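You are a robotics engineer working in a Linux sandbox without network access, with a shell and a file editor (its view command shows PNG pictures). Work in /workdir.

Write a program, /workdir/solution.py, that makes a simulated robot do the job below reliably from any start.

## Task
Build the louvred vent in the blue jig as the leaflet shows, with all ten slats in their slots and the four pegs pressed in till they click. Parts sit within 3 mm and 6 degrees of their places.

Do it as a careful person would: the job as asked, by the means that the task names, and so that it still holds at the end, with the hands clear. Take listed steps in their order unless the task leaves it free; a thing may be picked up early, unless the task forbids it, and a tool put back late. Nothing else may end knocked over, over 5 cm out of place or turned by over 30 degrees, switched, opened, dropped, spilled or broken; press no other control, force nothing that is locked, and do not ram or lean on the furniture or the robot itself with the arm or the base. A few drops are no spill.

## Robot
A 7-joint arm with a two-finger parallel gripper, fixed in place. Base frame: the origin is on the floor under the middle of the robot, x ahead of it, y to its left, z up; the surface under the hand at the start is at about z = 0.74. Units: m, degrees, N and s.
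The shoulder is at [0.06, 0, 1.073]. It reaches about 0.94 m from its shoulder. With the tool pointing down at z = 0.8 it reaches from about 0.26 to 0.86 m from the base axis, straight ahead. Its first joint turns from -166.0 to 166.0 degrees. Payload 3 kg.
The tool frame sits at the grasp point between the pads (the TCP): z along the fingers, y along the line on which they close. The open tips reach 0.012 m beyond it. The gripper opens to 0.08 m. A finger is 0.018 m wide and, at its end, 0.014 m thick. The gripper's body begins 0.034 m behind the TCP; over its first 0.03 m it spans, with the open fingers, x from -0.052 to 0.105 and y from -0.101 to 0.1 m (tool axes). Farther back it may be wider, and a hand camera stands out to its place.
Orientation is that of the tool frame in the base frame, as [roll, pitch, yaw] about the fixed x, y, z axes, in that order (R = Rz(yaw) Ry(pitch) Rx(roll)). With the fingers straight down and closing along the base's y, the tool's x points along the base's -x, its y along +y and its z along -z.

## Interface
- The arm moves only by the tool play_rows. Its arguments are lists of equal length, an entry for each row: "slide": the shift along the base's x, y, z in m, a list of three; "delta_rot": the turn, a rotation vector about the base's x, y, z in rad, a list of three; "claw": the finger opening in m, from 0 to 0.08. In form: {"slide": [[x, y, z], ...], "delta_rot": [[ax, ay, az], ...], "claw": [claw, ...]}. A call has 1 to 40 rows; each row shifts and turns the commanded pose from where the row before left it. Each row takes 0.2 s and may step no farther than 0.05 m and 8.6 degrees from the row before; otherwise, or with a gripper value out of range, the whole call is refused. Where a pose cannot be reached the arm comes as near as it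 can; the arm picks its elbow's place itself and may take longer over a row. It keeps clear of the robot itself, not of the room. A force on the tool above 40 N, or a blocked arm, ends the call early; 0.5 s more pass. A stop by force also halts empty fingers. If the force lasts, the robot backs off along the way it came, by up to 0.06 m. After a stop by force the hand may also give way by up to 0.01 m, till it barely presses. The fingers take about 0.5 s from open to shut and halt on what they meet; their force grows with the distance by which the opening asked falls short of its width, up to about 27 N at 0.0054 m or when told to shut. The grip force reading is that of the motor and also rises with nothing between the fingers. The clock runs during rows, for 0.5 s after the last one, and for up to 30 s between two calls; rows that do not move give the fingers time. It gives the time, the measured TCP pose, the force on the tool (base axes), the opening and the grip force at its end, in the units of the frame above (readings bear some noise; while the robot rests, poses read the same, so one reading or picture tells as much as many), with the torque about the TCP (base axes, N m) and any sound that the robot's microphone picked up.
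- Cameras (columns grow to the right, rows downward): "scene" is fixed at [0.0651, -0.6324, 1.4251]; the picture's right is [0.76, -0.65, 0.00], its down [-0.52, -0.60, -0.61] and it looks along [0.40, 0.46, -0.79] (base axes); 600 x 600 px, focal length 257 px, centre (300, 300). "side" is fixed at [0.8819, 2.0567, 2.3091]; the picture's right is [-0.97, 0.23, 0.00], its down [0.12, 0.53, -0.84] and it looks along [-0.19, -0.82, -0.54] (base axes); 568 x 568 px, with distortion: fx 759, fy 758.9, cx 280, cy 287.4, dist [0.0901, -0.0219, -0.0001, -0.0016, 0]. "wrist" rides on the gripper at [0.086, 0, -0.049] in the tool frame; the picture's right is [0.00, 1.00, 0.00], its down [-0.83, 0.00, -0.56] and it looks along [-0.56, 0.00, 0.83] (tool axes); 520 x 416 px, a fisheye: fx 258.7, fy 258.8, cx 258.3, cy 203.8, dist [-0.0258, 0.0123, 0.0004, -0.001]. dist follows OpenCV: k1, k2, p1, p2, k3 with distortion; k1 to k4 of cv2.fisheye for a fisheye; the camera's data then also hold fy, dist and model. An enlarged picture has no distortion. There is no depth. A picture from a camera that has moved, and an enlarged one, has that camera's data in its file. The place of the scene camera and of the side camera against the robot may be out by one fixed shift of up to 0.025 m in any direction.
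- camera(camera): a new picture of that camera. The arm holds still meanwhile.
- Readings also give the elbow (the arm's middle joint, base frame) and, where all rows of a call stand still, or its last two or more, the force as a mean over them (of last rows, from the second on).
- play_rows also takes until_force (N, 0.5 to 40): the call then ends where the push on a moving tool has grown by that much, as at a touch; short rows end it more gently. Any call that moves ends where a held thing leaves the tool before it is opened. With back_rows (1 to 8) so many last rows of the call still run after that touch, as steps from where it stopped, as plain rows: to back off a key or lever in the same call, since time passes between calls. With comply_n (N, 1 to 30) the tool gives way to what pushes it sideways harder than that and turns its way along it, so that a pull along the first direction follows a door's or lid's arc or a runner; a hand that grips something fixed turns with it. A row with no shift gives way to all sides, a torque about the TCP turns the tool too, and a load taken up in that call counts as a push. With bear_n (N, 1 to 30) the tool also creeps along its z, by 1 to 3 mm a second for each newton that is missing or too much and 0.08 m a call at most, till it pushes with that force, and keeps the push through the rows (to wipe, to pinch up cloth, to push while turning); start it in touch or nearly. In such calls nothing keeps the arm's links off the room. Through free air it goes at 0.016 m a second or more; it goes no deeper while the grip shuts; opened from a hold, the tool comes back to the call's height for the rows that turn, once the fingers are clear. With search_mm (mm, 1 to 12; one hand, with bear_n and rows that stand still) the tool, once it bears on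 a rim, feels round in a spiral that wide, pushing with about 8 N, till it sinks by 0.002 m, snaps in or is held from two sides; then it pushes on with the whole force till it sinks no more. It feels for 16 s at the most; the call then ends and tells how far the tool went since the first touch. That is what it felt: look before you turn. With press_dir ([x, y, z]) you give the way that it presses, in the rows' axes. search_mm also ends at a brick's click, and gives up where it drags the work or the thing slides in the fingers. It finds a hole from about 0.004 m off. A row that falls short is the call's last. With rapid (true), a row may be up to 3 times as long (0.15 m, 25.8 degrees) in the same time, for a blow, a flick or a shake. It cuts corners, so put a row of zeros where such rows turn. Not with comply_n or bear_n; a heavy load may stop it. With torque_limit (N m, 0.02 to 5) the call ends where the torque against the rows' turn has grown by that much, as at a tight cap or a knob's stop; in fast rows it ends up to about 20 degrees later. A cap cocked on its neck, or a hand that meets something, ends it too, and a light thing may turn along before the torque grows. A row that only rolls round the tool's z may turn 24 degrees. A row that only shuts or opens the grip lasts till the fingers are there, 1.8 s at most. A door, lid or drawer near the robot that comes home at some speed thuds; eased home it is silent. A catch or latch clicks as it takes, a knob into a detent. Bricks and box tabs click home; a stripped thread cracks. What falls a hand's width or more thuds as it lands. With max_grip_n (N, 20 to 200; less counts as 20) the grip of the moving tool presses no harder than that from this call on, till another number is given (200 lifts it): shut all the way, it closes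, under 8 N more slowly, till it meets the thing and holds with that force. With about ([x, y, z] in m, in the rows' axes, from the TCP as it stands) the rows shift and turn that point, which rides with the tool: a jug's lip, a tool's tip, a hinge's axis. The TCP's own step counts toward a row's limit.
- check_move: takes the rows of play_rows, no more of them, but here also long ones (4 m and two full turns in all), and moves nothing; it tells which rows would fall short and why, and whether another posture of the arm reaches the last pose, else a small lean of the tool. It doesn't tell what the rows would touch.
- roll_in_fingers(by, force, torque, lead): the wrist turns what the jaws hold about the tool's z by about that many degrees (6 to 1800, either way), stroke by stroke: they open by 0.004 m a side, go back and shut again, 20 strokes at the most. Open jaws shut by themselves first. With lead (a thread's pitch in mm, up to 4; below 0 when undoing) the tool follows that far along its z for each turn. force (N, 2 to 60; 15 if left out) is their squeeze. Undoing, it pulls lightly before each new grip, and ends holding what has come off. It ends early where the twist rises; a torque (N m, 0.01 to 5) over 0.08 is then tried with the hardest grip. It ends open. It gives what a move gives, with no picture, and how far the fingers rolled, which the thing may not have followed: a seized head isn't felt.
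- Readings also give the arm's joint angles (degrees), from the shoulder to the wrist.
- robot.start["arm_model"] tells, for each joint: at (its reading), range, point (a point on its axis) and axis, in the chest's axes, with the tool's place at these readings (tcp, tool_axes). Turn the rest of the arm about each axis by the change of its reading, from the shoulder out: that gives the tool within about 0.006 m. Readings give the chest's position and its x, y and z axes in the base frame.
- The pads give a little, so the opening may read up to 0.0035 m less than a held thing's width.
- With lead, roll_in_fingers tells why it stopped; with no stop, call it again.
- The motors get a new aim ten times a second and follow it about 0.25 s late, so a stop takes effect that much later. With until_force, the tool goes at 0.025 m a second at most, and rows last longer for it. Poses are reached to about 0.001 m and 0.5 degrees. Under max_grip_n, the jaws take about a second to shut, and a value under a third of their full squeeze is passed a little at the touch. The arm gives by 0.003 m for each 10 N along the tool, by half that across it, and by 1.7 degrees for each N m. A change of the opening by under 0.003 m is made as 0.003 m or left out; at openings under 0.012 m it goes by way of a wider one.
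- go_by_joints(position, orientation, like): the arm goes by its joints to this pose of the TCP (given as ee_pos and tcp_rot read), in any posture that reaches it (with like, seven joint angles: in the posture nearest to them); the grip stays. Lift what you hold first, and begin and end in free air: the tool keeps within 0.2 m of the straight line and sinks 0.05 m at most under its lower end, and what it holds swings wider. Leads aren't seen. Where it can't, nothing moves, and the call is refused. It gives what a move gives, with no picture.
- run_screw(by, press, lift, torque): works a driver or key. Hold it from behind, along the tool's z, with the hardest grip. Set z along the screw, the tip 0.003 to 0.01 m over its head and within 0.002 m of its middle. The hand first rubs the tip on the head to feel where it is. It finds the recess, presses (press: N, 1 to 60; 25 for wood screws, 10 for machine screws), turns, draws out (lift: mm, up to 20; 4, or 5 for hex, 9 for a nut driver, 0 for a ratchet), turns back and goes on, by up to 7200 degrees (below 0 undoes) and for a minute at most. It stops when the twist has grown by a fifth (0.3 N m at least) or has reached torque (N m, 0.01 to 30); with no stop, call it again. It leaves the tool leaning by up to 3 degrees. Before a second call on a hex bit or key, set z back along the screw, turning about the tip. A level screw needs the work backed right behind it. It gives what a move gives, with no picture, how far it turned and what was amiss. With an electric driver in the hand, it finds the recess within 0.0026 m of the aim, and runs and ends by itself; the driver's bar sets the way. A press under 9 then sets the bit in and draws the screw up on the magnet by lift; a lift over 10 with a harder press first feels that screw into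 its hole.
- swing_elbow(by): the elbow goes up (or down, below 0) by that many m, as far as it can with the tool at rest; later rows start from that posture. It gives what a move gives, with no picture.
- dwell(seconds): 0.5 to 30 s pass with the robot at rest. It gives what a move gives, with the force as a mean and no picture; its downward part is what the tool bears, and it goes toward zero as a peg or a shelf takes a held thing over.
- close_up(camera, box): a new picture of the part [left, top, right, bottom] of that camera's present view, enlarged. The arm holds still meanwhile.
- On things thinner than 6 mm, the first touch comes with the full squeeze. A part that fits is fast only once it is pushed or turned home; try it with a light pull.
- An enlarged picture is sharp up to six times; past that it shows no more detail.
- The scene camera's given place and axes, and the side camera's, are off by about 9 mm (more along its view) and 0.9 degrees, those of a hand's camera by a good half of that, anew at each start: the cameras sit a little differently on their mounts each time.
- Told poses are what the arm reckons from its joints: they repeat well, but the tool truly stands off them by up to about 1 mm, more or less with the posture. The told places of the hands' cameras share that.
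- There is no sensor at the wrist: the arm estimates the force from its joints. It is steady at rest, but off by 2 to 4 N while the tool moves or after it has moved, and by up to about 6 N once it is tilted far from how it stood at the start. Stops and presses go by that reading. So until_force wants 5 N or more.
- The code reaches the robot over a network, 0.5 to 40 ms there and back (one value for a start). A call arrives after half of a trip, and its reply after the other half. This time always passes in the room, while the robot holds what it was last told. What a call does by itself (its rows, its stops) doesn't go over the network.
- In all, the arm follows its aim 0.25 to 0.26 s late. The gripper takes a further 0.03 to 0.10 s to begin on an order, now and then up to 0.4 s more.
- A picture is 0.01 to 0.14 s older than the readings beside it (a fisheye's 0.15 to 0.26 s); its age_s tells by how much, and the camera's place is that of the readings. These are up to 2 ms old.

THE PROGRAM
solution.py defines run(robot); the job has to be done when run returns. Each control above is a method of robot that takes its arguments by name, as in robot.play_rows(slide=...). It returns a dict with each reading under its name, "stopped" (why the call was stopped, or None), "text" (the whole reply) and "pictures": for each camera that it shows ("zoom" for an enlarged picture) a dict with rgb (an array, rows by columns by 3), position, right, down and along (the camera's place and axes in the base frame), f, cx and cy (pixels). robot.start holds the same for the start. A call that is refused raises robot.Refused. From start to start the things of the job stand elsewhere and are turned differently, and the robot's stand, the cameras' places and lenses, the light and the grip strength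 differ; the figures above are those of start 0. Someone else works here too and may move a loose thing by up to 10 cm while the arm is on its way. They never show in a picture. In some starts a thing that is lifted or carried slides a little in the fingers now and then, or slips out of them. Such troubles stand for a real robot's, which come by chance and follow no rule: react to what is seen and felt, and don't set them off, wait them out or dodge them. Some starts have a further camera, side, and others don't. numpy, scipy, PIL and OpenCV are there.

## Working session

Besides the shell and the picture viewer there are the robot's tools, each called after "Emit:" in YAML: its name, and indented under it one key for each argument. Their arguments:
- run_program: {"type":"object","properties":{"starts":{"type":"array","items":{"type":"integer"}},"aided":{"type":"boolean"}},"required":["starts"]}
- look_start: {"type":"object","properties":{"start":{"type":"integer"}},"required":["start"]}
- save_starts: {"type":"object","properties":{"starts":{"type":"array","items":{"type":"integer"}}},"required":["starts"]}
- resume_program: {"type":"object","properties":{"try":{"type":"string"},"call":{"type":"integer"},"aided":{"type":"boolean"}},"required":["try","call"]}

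Start 0 reads:
t: 0.0
ee_pos: [0.4724, 0.11, 1.002]
tcp_rot: [180.0, 0.0, -180.0]
force: [0.0, 0.0, 0.0]
torque: [0.0, 0.0, 0.0]
gripper_width: 0.0799
grip_force: 0.0
joint angles: [14.4, -15.5, 0.6, 146.6, 0.2, 48.8, 14.8]
elbow: [0.0548, 0.0001, 1.4]
chest position: [-0.0, -0.0001, 1.0728]
chest axes: [[1.0, 0.0, 0.0], [0.0, 1.0, 0.0], [0.0, 0.0, 1.0]]
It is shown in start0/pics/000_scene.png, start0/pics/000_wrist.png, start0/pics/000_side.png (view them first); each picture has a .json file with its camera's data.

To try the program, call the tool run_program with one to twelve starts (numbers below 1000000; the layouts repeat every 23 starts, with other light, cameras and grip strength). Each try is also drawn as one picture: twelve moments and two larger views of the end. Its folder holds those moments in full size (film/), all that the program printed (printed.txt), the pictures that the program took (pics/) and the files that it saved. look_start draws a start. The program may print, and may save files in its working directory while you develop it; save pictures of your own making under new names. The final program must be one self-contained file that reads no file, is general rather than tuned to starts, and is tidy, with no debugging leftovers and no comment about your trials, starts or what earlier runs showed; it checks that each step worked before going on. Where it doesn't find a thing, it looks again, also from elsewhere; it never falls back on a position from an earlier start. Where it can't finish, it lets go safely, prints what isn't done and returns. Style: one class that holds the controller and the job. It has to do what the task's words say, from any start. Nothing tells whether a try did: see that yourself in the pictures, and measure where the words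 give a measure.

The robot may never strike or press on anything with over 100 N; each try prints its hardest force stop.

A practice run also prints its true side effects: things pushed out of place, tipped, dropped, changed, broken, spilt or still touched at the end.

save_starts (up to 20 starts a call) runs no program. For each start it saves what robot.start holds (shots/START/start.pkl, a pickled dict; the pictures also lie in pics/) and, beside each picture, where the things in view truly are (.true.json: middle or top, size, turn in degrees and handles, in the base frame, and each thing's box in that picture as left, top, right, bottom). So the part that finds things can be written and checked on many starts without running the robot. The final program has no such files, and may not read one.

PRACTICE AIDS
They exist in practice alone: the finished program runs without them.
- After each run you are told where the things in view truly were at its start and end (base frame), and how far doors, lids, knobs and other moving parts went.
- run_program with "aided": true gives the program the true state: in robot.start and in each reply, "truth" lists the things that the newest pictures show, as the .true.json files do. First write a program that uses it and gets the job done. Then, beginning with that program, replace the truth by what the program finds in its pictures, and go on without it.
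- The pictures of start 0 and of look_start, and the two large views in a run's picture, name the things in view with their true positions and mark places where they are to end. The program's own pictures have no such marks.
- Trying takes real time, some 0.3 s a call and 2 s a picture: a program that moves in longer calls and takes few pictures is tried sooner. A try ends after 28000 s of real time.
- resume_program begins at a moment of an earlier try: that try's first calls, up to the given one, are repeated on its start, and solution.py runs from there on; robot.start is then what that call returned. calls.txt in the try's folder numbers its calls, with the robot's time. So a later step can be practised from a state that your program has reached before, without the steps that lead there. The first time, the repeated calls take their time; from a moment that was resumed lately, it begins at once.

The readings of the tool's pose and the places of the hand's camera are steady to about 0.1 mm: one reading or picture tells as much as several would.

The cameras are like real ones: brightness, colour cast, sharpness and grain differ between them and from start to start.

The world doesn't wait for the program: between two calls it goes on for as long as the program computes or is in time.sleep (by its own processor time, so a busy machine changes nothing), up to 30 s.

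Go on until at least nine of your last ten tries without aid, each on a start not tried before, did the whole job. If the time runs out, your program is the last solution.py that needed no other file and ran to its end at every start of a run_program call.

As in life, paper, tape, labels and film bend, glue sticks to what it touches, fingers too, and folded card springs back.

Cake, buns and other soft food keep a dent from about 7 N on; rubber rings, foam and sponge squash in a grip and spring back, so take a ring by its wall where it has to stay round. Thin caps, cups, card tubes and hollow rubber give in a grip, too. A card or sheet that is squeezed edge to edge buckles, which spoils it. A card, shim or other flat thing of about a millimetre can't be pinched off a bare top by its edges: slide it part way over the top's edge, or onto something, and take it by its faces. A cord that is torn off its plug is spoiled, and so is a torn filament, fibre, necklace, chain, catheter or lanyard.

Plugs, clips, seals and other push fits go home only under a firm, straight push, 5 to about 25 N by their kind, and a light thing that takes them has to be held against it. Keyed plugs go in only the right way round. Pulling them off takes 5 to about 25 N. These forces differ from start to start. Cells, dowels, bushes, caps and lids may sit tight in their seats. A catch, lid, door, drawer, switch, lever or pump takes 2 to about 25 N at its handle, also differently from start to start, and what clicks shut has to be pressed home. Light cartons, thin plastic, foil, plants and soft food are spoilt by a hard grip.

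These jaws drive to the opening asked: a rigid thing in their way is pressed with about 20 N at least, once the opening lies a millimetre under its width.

```bash
cd /workdir && ls -laR . | head -50 && for f in start0/pics/*.json; do echo $f; cat $f; echo; done; nproc; free -g; python3 -V
```

```text
.:
total 16
drwxr-xr-x  4 agent agent 4096 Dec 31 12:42 .
drwxr-xr-x 22 root  root  4096 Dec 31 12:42 ..
drwxr-xr-x  2 agent agent 4096 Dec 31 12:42 pics
drwxr-xr-x  3 agent agent 4096 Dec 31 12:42 start0

./pics:
total 8
drwxr-xr-x 2 agent agent 4096 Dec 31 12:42 .
drwxr-xr-x 4 agent agent 4096 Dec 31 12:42 ..

./start0:
total 12
drwxr-xr-x 3 agent agent 4096 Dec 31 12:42 .
drwxr-xr-x 4 agent agent 4096 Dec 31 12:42 ..
drwxr-xr-x 2 agent agent 4096 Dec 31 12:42 pics

./start0/pics:
total 1420
drwxr-xr-x 2 agent agent   4096 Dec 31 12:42 .
drwxr-xr-x 3 agent agent   4096 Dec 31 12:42 ..
-rw-r--r-- 1 agent agent    198 Jan  1  1970 000_scene.json
-rw-r--r-- 1 agent agent 623986 Jan  1  1970 000_scene.png
-rw-r--r-- 1 agent agent    276 Jan  1  1970 000_side.json
-rw-r--r-- 1 agent agent 523294 Jan  1  1970 000_side.png
-rw-r--r-- 1 agent agent    273 Jan  1  1970 000_wrist.json
-rw-r--r-- 1 agent agent 282250 Jan  1  1970 000_wrist.png
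start0/pics/000_scene.json
{"position": [0.0651, -0.6324, 1.4251], "right": [0.7571, -0.6533, 0.0], "down": [-0.516, -0.5979, -0.6134], "along": [0.4007, 0.4644, -0.7898], "f": 257.2, "cx": 300.0, "cy": 300.0, "age_s": 0.093}
start0/pics/000_side.json
{"position": [0.8819, 2.0567, 2.3091], "right": [-0.9734, 0.2293, 0.0], "down": [0.1243, 0.5275, -0.8404], "along": [-0.1927, -0.818, -0.542], "f": 759.0, "cx": 280.0, "cy": 287.4, "fy": 758.9, "dist": [0.0901, -0.0219, -0.0001, -0.0016, 0], "model": "radial", "age_s": 0.063}
start0/pics/000_wrist.json
{"position": [0.3862, 0.1096, 1.0492], "right": [0.0007, 1.0, -0.0004], "down": [0.8273, -0.0003, 0.5617], "along": [0.5617, -0.0008, -0.8273], "f": 258.7, "cx": 258.3, "cy": 203.8, "fy": 258.8, "dist": [-0.0258, 0.0123, 0.0004, -0.001], "model": "fisheye", "age_s": 0.193}
2
               total        used        free      shared  buff/cache   available
Mem:               3           0           3           0           0           3
Swap:              0           0           0
Python 3.13.15
```

View /workdir/start0/pics/000_scene.png

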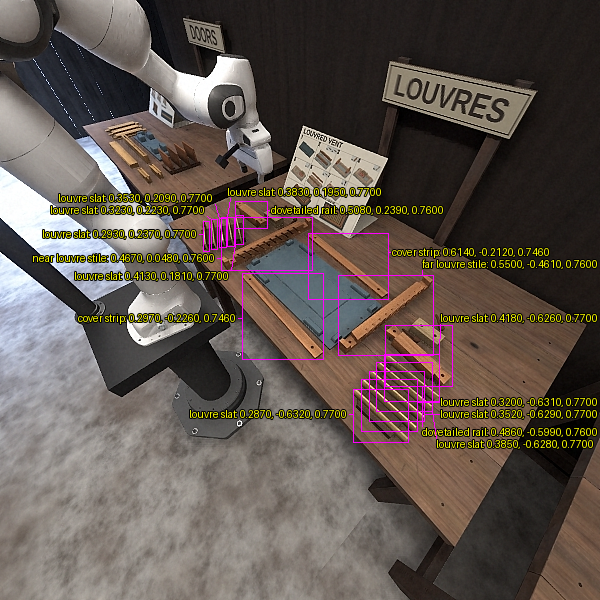

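View /workdir/start0/pics/000_wrist.png

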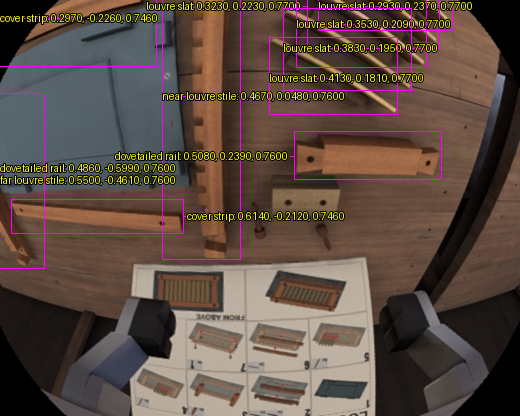

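View /workdir/start0/pics/000_side.png

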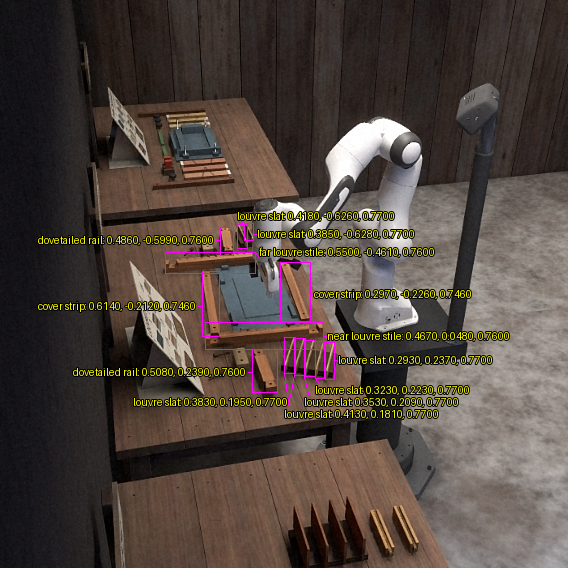

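Emit:
save_starts:
  starts: [0,1,2,3,4,5,6,7,8,9,10,11,12,13,14,15,16,17,18,19]

```text
shots/0: start.pkl, pics/000_scene.true.json, pics/000_wrist.true.json, pics/000_side.true.json
shots/1: start.pkl, pics/000_scene.true.json, pics/000_wrist.true.json
shots/2: start.pkl, pics/000_scene.true.json, pics/000_wrist.true.json, pics/000_side.true.json
shots/3: start.pkl, pics/000_scene.true.json, pics/000_wrist.true.json, pics/000_side.true.json
shots/4: start.pkl, pics/000_scene.true.json, pics/000_wrist.true.json, pics/000_side.true.json
shots/5: start.pkl, pics/000_scene.true.json, pics/000_wrist.true.json, pics/000_side.true.json
shots/6: start.pkl, pics/000_scene.true.json, pics/000_wrist.true.json
shots/7: start.pkl, pics/000_scene.true.json, pics/000_wrist.true.json, pics/000_side.true.json
shots/8: start.pkl, pics/000_scene.true.json, pics/000_wrist.true.json, pics/000_side.true.json
shots/9: start.pkl, pics/000_scene.true.json, pics/000_wrist.true.json, pics/000_side.true.json
shots/10: start.pkl, pics/000_scene.true.json, pics/000_wrist.true.json, pics/000_side.true.json
shots/11: start.pkl, pics/000_scene.true.json, pics/000_wrist.true.json, pics/000_side.true.json
shots/12: start.pkl, pics/000_scene.true.json, pics/000_wrist.true.json, pics/000_side.true.json
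shots/13: start.pkl, pics/000_scene.true.json, pics/000_wrist.true.json, pics/000_side.true.json
shots/14: start.pkl, pics/000_scene.true.json, pics/000_wrist.true.json, pics/000_side.true.json
shots/15: start.pkl, pics/000_scene.true.json, pics/000_wrist.true.json
shots/16: start.pkl, pics/000_scene.true.json, pics/000_wrist.true.json, pics/000_side.true.json
shots/17: start.pkl, pics/000_scene.true.json, pics/000_wrist.true.json, pics/000_side.true.json
shots/18: start.pkl, pics/000_scene.true.json, pics/000_wrist.true.json, pics/000_side.true.json
shots/19: start.pkl, pics/000_scene.true.json, pics/000_wrist.true.json
```

```bash
cd /workdir && ls -R shots | head -40; ls pics | head
```

```text
shots:
0
1
10
11
12
13
14
15
16
17
18
19
2
3
4
5
6
7
8
9

shots/0:
pics
start.pkl

shots/0/pics:
000_scene.json
000_scene.png
000_scene.true.json
000_side.json
000_side.png
000_side.true.json
000_wrist.json
000_wrist.png
000_wrist.true.json

shots/1:
pics
start.pkl
```

```bash
cd /workdir && cat shots/0/pics/000_scene.true.json; echo; python3 -c "
import pickle
d=pickle.load(open('shots/0/start.pkl','rb'))
for k,v in d.items():
    if k=='pictures':
        for c,p in v.items(): print(c,{a:(b.shape if hasattr(b,'shape') else b) for a,b in p.items()})
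    else: print(k,v)
"; pip list 2>/dev/null
```

```text
{"time_s": 0.0, "things": [{"name": "near louvre stile", "centre": [0.467, 0.048, 0.76], "size": [0.396, 0.03, 0.04], "yaw": 177.0, "tilt": 0, "foot_top_z": [0.74, 0.78], "box": [221, 217, 312, 270]}, {"name": "dovetailed rail", "centre": [0.508, 0.239, 0.76], "size": [0.036, 0.19, 0.04], "yaw": 1.0, "tilt": 0, "foot_top_z": [0.74, 0.78], "box": [235, 201, 267, 228]}, {"name": "cover strip", "centre": [0.297, -0.226, 0.746], "size": [0.396, 0.03, 0.012], "yaw": -92.0, "tilt": 0, "foot_top_z": [0.74, 0.752], "box": [242, 273, 323, 359]}, {"name": "louvre slat", "centre": [0.293, 0.237, 0.77], "size": [0.036, 0.149, 0.006], "yaw": 148.0, "tilt": 90, "foot_top_z": [0.752, 0.788], "box": [203, 221, 209, 251]}, {"name": "louvre slat", "centre": [0.323, 0.223, 0.77], "size": [0.036, 0.149, 0.006], "yaw": 148.0, "tilt": 90, "foot_top_z": [0.752, 0.788], "box": [211, 219, 217, 249]}, {"name": "louvre slat", "centre": [0.353, 0.209, 0.77], "size": [0.036, 0.149, 0.006], "yaw": 148.0, "tilt": 90, "foot_top_z": [0.752, 0.788], "box": [219, 218, 226, 247]}, {"name": "louvre slat", "centre": [0.383, 0.195, 0.77], "size": [0.036, 0.149, 0.006], "yaw": 148.0, "tilt": 90, "foot_top_z": [0.752, 0.788], "box": [227, 217, 234, 246]}, {"name": "louvre slat", "centre": [0.413, 0.181, 0.77], "size": [0.036, 0.149, 0.006], "yaw": 148.0, "tilt": 90, "foot_top_z": [0.752, 0.788], "box": [235, 215, 243, 244]}, {"name": "far louvre stile", "centre": [0.55, -0.461, 0.76], "size": [0.396, 0.03, 0.04], "yaw": -2.0, "tilt": 0, "foot_top_z": [0.74, 0.78], "box": [338, 275, 433, 355]}, {"name": "dovetailed rail", "centre": [0.486, -0.599, 0.76], "size": [0.036, 0.19, 0.04], "yaw": -5.0, "tilt": 0, "foot_top_z": [0.74, 0.78], "box": [385, 325, 452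, 386]}, {"name": "cover strip", "centre": [0.614, -0.212, 0.746], "size": [0.396, 0.03, 0.012], "yaw": 87.0, "tilt": 0, "foot_top_z": [0.74, 0.752], "box": [308, 233, 388, 299]}, {"name": "louvre slat", "centre": [0.287, -0.632, 0.77], "size": [0.036, 0.149, 0.006], "yaw": 0.0, "tilt": 90, "foot_top_z": [0.752, 0.788], "box": [353, 389, 408, 442]}, {"name": "louvre slat", "centre": [0.32, -0.631, 0.77], "size": [0.036, 0.149, 0.006], "yaw": 0.0, "tilt": 90, "foot_top_z": [0.752, 0.788], "box": [361, 379, 417, 431]}, {"name": "louvre slat", "centre": [0.352, -0.629, 0.77], "size": [0.036, 0.149, 0.006], "yaw": 0.0, "tilt": 90, "foot_top_z": [0.752, 0.788], "box": [369, 371, 424, 421]}, {"name": "louvre slat", "centre": [0.385, -0.628, 0.77], "size": [0.036, 0.149, 0.006], "yaw": 0.0, "tilt": 90, "foot_top_z": [0.752, 0.788], "box": [376, 362, 432, 411]}, {"name": "louvre slat", "centre": [0.418, -0.626, 0.77], "size": [0.036, 0.149, 0.006], "yaw": 0.0, "tilt": 90, "foot_top_z": [0.752, 0.788], "box": [384, 354, 439, 401]}]}
stopped None
text t: 0.0
ee_pos: [0.4724, 0.11, 1.002]
tcp_rot: [180.0, 0.0, -180.0]
force: [0.0, 0.0, 0.0]
torque: [0.0, 0.0, 0.0]
gripper_width: 0.0799
grip_force: 0.0
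joint angles: [14.4, -15.5, 0.6, 146.6, 0.2, 48.8, 14.8]
elbow: [0.0548, 0.0001, 1.4]
chest position: [-0.0, -0.0001, 1.0728]
chest axes: [[1.0, 0.0, 0.0], [0.0, 1.0, 0.0], [0.0, 0.0, 1.0]]
t 0.0
ee_pos [0.4724, 0.11, 1.002]
tcp_rot [180.0, 0.0, -180.0]
force [0.0, 0.0, 0.0]
torque [0.0, 0.0, 0.0]
gripper_width 0.0799
grip_force 0.0
joint angles [14.4, -15.5, 0.6, 146.6, 0.2, 48.8, 14.8]
elbow [0.0548, 0.0001, 1.4]
chest position [-0.0, -0.0001, 1.0728]
chest axes [[1.0, 0.0, 0.0], [0.0, 1.0, 0.0], [0.0, 0.0, 1.0]]
scene {'position': (3,), 'right': (3,), 'down': (3,), 'along': (3,), 'f': 257.2, 'cx': 300.0, 'cy': 300.0, 'age_s': 0.093, 'rgb': (600, 600, 3)}
wrist {'position': (3,), 'right': (3,), 'down': (3,), 'along': (3,), 'f': 258.7, 'cx': 258.3, 'cy': 203.8, 'fy': 258.8, 'dist': (4,), 'model': 'fisheye', 'age_s': 0.193, 'rgb': (416, 520, 3)}
side {'position': (3,), 'right': (3,), 'down': (3,), 'along': (3,), 'f': 759.0, 'cx': 280.0, 'cy': 287.4, 'fy': 758.9, 'dist': (5,), 'model': 'radial', 'age_s': 0.063, 'rgb': (568, 568, 3)}
arm_model {'at': [14.37, -15.47, 0.57, 146.62, 0.2, 48.81, 14.81], 'range': [[-164.0, 164.0], [-99.0, 99.0], [-164.0, 164.0], [6.0, 174.0], [-164.0, 164.0], [-33.0, 179.0], [-209.0, 119.0]], 'point': [[0.06, 0.0, 0.0], [0.06, 0.0, 0.0], [-0.0216, -0.0209, 0.3046], [0.0552, -0.0004, 0.3266], [0.3872, 0.0875, 0.136], [0.3872, 0.0875, 0.136], [0.4723, 0.11, 0.029]], 'axis': [[0.0, 0.0, 1.0], [-0.2481, 0.9687, 0.0], [-0.2583, -0.0662, 0.9638], [-0.2574, 0.9663, -0.0027], [0.728, 0.1921, -0.6581], [-0.2552, 0.9669, 0.0], [0.0005, 0.0001, -1.0]], 'slides': [False, False, False, False, False, False, False], 'tcp': [0.4724, 0.11, -0.071], 'tool_axes': [[-1.0, 0.0005, -0.0005], [0.0005, 1.0, 0.0001], [0.0005, 0.0001, -1.0]]}
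```

```bash
cd /workdir && cat > solution.py <<'EOF'
import numpy as np, pickle
def run(robot):
    print([m for m in dir(robot) if not m.startswith('_')])
    print(robot.start.get('truth'))
    r = robot.close_up(camera='scene', box=[285,120,395,230])
    print({k:v for k,v in r.items() if k!='pictures'})
    print({c:{a:(b.shape if a=='rgb' else b) for a,b in p.items()} for c,p in r['pictures'].items()})
    robot.close_up(camera='wrist', box=[120,250,390,416])
    robot.close_up(camera='scene', box=[240,230,380,350])
    robot.close_up(camera='scene', box=[195,190,315,290])
    robot.close_up(camera='scene', box=[335,270,455,390])
    robot.close_up(camera='scene', box=[345,345,455,455])
    r = robot.play_rows(slide=[[0,-0.04,0.01]]*8, delta_rot=[[0,0,0]]*8, claw=[0.08]*8)
    print({k:v for k,v in r.items() if k!='pictures'})
    print({c:{a:(b.shape if a=='rgb' else b) for a,b in p.items()} for c,p in r['pictures'].items()})
    r = robot.camera(camera='wrist')
    print({k:v for k,v in r.items() if k!='pictures'})
EOF
python3 - <<'EOF'
from PIL import Image
import glob
ims=[Image.open(f'/workdir/shots/{i}/pics/000_scene.png') for i in range(20)]
print([i.size for i in ims])
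W=Image.new('RGB',(5*400,4*400))
for k,i in enumerate(ims): W.paste(i.resize((400,400)),(k%5*400,k//5*400))
W.save('/tmp/m.png')
EOF
```

```text
[(600, 600), (600, 600), (600, 600), (600, 600), (600, 600), (600, 600), (600, 600), (600, 600), (600, 600), (600, 600), (600, 600), (600, 600), (600, 600), (600, 600), (600, 600), (600, 600), (600, 600), (600, 600), (600, 600), (600, 600)]
```

Emit:
run_program:
  starts: [0]
  aided: true

```text
start 0: the program ran to its end; ended at 2 s after 8 calls; force stops 0; side effects: none; picture: runs/002_start0/film.png
truly, at the start (base frame, m): near louvre stile middle [0.467, 0.048, 0.76], turned 177.0 degrees; dovetailed rail middle [0.508, 0.239, 0.76], turned 1.0 degrees; cover strip middle [0.297, -0.226, 0.746], turned -92.0 degrees; louvre slat middle [0.293, 0.237, 0.77], turned 148.0 degrees; louvre slat middle [0.323, 0.223, 0.77], turned 148.0 degrees; louvre slat middle [0.353, 0.209, 0.77], turned 148.0 degrees; louvre slat middle [0.383, 0.195, 0.77], turned 148.0 degrees; louvre slat middle [0.413, 0.181, 0.77], turned 148.0 degrees; far louvre stile middle [0.55, -0.461, 0.76], turned -2.0 degrees; dovetailed rail middle [0.486, -0.599, 0.76], turned -5.0 degrees; cover strip middle [0.614, -0.212, 0.746], turned 87.0 degrees; louvre slat middle [0.287, -0.632, 0.77], turned 0.0 degrees; louvre slat middle [0.32, -0.631, 0.77], turned 0.0 degrees; louvre slat middle [0.352, -0.629, 0.77], turned 0.0 degrees; louvre slat middle [0.385, -0.628, 0.77], turned 0.0 degrees; louvre slat middle [0.418, -0.626, 0.77], turned 0.0 degrees
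truly, at the end (base frame, m): near louvre stile middle [0.467, 0.048, 0.76], turned 177.0 degrees; dovetailed rail middle [0.508, 0.239, 0.76], turned 1.0 degrees; cover strip middle [0.297, -0.226, 0.746], turned -92.0 degrees; louvre slat middle [0.293, 0.237, 0.77], turned 148.0 degrees; louvre slat middle [0.323, 0.223, 0.77], turned 148.0 degrees; louvre slat middle [0.353, 0.209, 0.77], turned 148.0 degrees; louvre slat middle [0.383, 0.195, 0.77], turned 148.0 degrees; louvre slat middle [0.413, 0.181, 0.77], turned 148.0 degrees; far louvre stile middle [0.55, -0.461, 0.76], turned -2.0 degrees; dovetailed rail middle [0.486, -0.599, 0.76], turned -5.0 degrees; cover strip middle [0.614, -0.212, 0.746], turned 87.0 degrees; louvre slat middle [0.287, -0.632, 0.77], turned 0.0 degrees; louvre slat middle [0.32, -0.631, 0.77], turned 0.0 degrees; louvre slat middle [0.352, -0.629, 0.77], turned 0.0 degrees; louvre slat middle [0.385, -0.628, 0.77], turned 0.0 degrees; louvre slat middle [0.418, -0.626, 0.77], turned 0.0 degrees
}, {'name': 'louvre slat', 'centre': [0.418, -0.626, 0.77], 'size': [0.036, 0.149, 0.006], 'yaw': 0.0, 'tilt': 90, 'foot_top_z': [0.752, 0.788]}]}
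{}
{'stopped': None, 'text': 'taken', 'taken': '', 'truth': [{'name': 'near louvre stile', 'centre': [0.467, 0.048, 0.76], 'size': [0.396, 0.03, 0.04], 'yaw': 177.0, 'tilt': 0, 'foot_top_z': [0.74, 0.78]}, {'name': 'dovetailed rail', 'centre': [0.508, 0.239, 0.76], 'size': [0.036, 0.19, 0.04], 'yaw': 1.0, 'tilt': 0, 'foot_top_z': [0.74, 0.78]}, {'name': 'cover strip', 'centre': [0.297, -0.226, 0.746], 'size': [0.396, 0.03, 0.012], 'yaw': -92.0, 'tilt': 0, 'foot_top_z': [0.74, 0.752]}, {'name': 'louvre slat', 'centre': [0.293, 0.237, 0.77], 'size': [0.036, 0.149, 0.006], 'yaw': 148.0, 'tilt': 90, 'foot_top_z': [0.752, 0.788]}, {'name': 'louvre slat', 'centre': [0.323, 0.223, 0.77], 'size': [0.036, 0.149, 0.006], 'yaw': 148.0, 'tilt': 90, 'foot_top_z': [0.752, 0.788]}, {'name': 'louvre slat', 'centre': [0.353, 0.209, 0.77], 'size': [0.036, 0.149, 0.006], 'yaw': 148.0, 'tilt': 90, 'foot_top_z': [0.752, 0.788]}, {'name': 'louvre slat', 'centre': [0.383, 0.195, 0.77], 'size': [0.036, 0.149, 0.006], 'yaw': 148.0, 'tilt': 90, 'foot_top_z': [0.752, 0.788]}, {'name': 'louvre slat', 'centre': [0.413, 0.181, 0.77], 'size': [0.036, 0.149, 0.006], 'yaw': 148.0, 'tilt': 90, 'foot_top_z': [0.752, 0.788]}, {'name': 'far louvre stile', 'centre': [0.55, -0.461, 0.76], 'size': [0.396, 0.03, 0.04], 'yaw': -2.0, 'tilt': 0, 'foot_top_z': [0.74, 0.78]}, {'name': 'dovetailed rail', 'centre': [0.486, -0.599, 0.76], 'size': [0.036, 0.19, 0.04], 'yaw': -5.0, 'tilt': 0, 'foot_top_z': [0.74, 0.78]}, {'name': 'cover strip', 'centre': [0.614, -0.212, 0.746], 'size': [0.396, 0.03, 0.012], 'yaw': 87.0, 'tilt': 0, 'foot_top_z': [0.74, 0.752]}, {'name': 'louvre slat', 'centre': [0.287, -0.632, 0.77], 'size': [0.036, 0.149, 0.006], 'yaw': 0.0, 'tilt': 90, 'foot_top_z': [0.752, 0.788]}, {'name': 'louvre slat',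 'centre': [0.32, -0.631, 0.77], 'size': [0.036, 0.149, 0.006], 'yaw': 0.0, 'tilt': 90, 'foot_top_z': [0.752, 0.788]}, {'name': 'louvre slat', 'centre': [0.352, -0.629, 0.77], 'size': [0.036, 0.149, 0.006], 'yaw': 0.0, 'tilt': 90, 'foot_top_z': [0.752, 0.788]}, {'name': 'louvre slat', 'centre': [0.385, -0.628, 0.77], 'size': [0.036, 0.149, 0.006], 'yaw': 0.0, 'tilt': 90, 'foot_top_z': [0.752, 0.788]}, {'name': 'louvre slat', 'centre': [0.418, -0.626, 0.77], 'size': [0.036, 0.149, 0.006], 'yaw': 0.0, 'tilt': 90, 'foot_top_z': [0.752, 0.788]}]}
```

View /tmp/m.png

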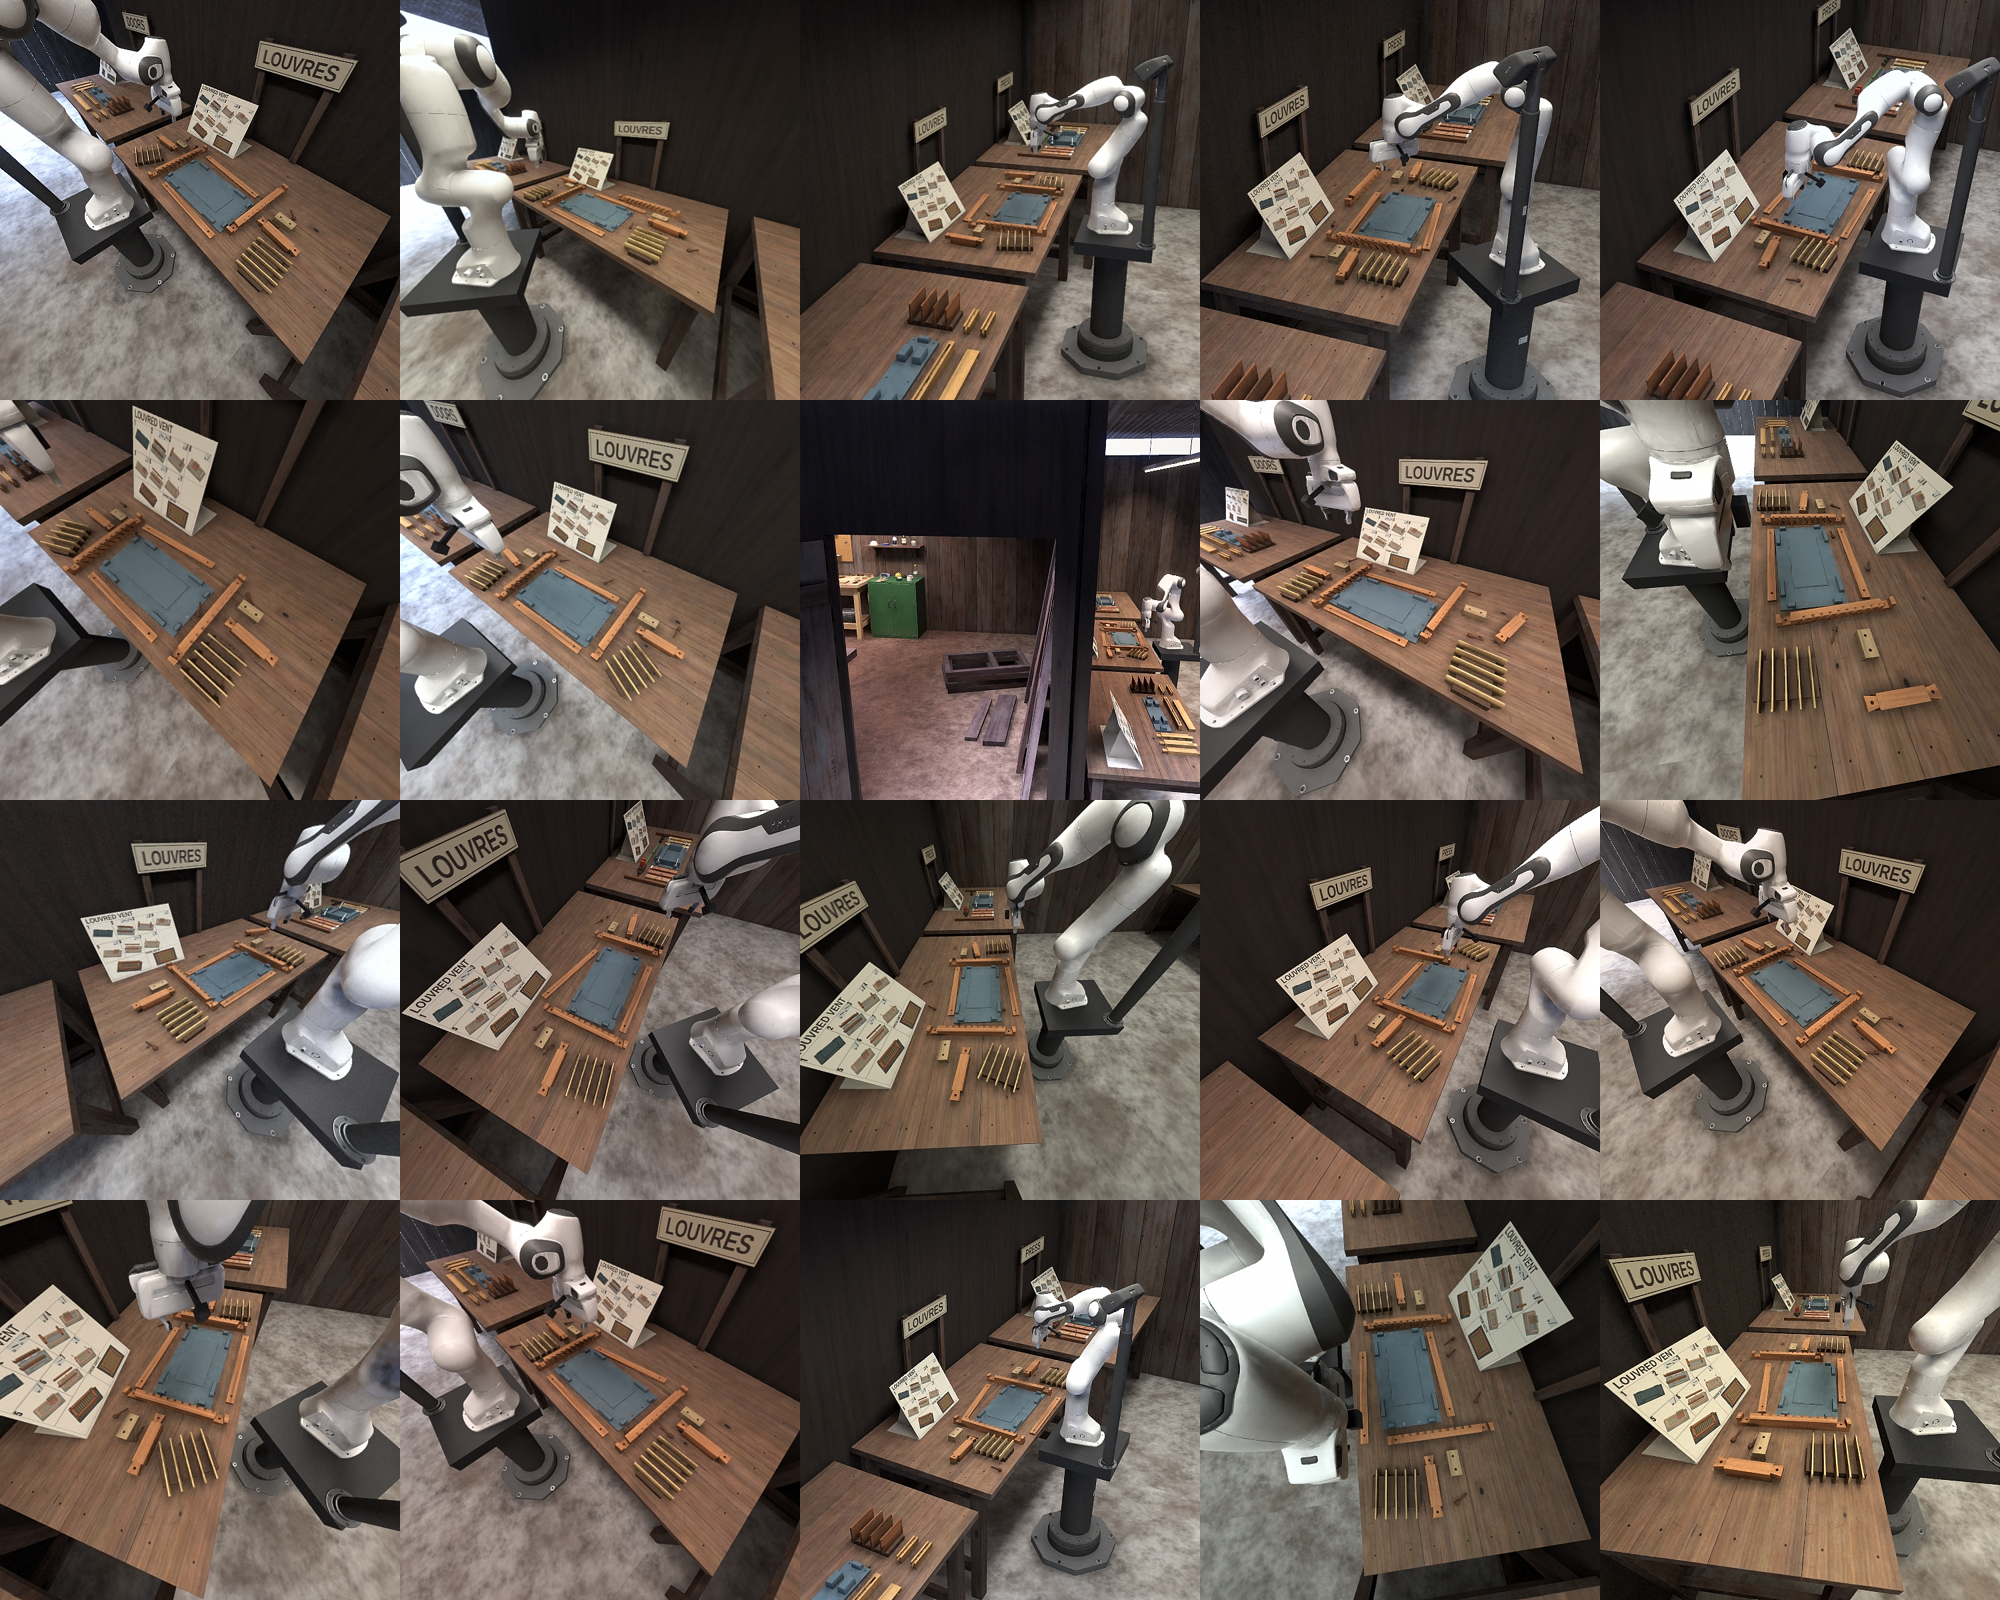

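```bash
cd /workdir && ls runs runs/002_start0 runs/002_start0/pics; cat runs/002_start0/calls.txt | cut -c1-200; python3 - <<'EOF'
import re
for l in open('/workdir/runs/002_start0/printed.txt'):
    l=re.sub(r"\[\{'name'.*\}\]","TRUTH",l)
    print(l[:1500])
EOF
```

```text
runs:
002_start0

runs/002_start0:
calls.txt
film
film.png
pics
printed.txt
solution.py

runs/002_start0/pics:
000_scene.json
000_scene.png
000_side.json
000_side.png
000_wrist.json
000_wrist.png
001_zoom.json
001_zoom.png
002_zoom.json
002_zoom.png
003_zoom.json
003_zoom.png
004_zoom.json
004_zoom.png
005_zoom.json
005_zoom.png
006_zoom.json
006_zoom.png
008_wrist.json
008_wrist.png
1 0.0 s close_up
2 0.1 s close_up
3 0.1 s close_up
4 0.2 s close_up
5 0.2 s close_up
6 0.2 s close_up
7 2.4 s play_rows
8 2.4 s camera
['Refused', 'start']

TRUTH

{'stopped': None, 'text': '5.45 times; it has an f, cx and cy of its own', '5.45 times; it has an f, cx and cy of its own': '', 'truth': TRUTH}

{'zoom': {'position': array([ 0.0651, -0.6324,  1.4251]), 'right': array([ 0.7571, -0.6533,  0.    ]), 'down': array([-0.516 , -0.5979, -0.6134]), 'along': array([ 0.4007,  0.4644, -0.7898]), 'f': 1402.9, 'cx': 81.8, 'cy': 981.8, 'age_s': 0.067, 'rgb': (600, 600, 3)}}

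{'stopped': None, 'text': "t: 2.4\nee_pos: [0.4717, -0.2104, 1.0818]\ntcp_rot: [179.8, 0.0, -180.0]\nforce: [-1.8, 0.6, -1.0]\ntorque: [0.02, 0.04, -0.19]\ngripper_width: 0.0799\ngrip_force: 0.1\njoint angles: [-2.2, -16.4, -23.4, 133.4, -7.1, 62.0, -21.4]\nelbow: [0.042, -0.0321, 1.398]\njoints allow a turn about the tool's z of: [140.0, -230.0]\nchest position: [-0.0, -0.0001, 1.0728]\nchest axes: [[1.0, -0.0001, 0.0], [0.0001, 1.0, 0.0], [0.0, 0.0, 1.0]]", 't': 2.4, 'ee_pos': [0.4717, -0.2104, 1.0818], 'tcp_rot': [179.8, 0.0, -180.0], 'force': [-1.8, 0.6, -1.0], 'torque': [0.02, 0.04, -0.19], 'gripper_width': 0.0799, 'grip_force': 0.1, 'joint angles': [-2.2, -16.4, -23.4, 133.4, -7.1, 62.0, -21.4], 'elbow': [0.042, -0.0321, 1.398], "joints allow a turn about the tool's z of": [140.0, -230.0], 'chest position': [-0.0, -0.0001, 1.0728], 'chest axes': [[1.0, -0.0001, 0.0], [0.0001, 1.0, 0.0], [0.0, 0.0, 1.0]], 'truth': TRUTH}

{}

{'stopped': None, 'text': 'taken', 'taken': '', 'truth': TRUTH}
```

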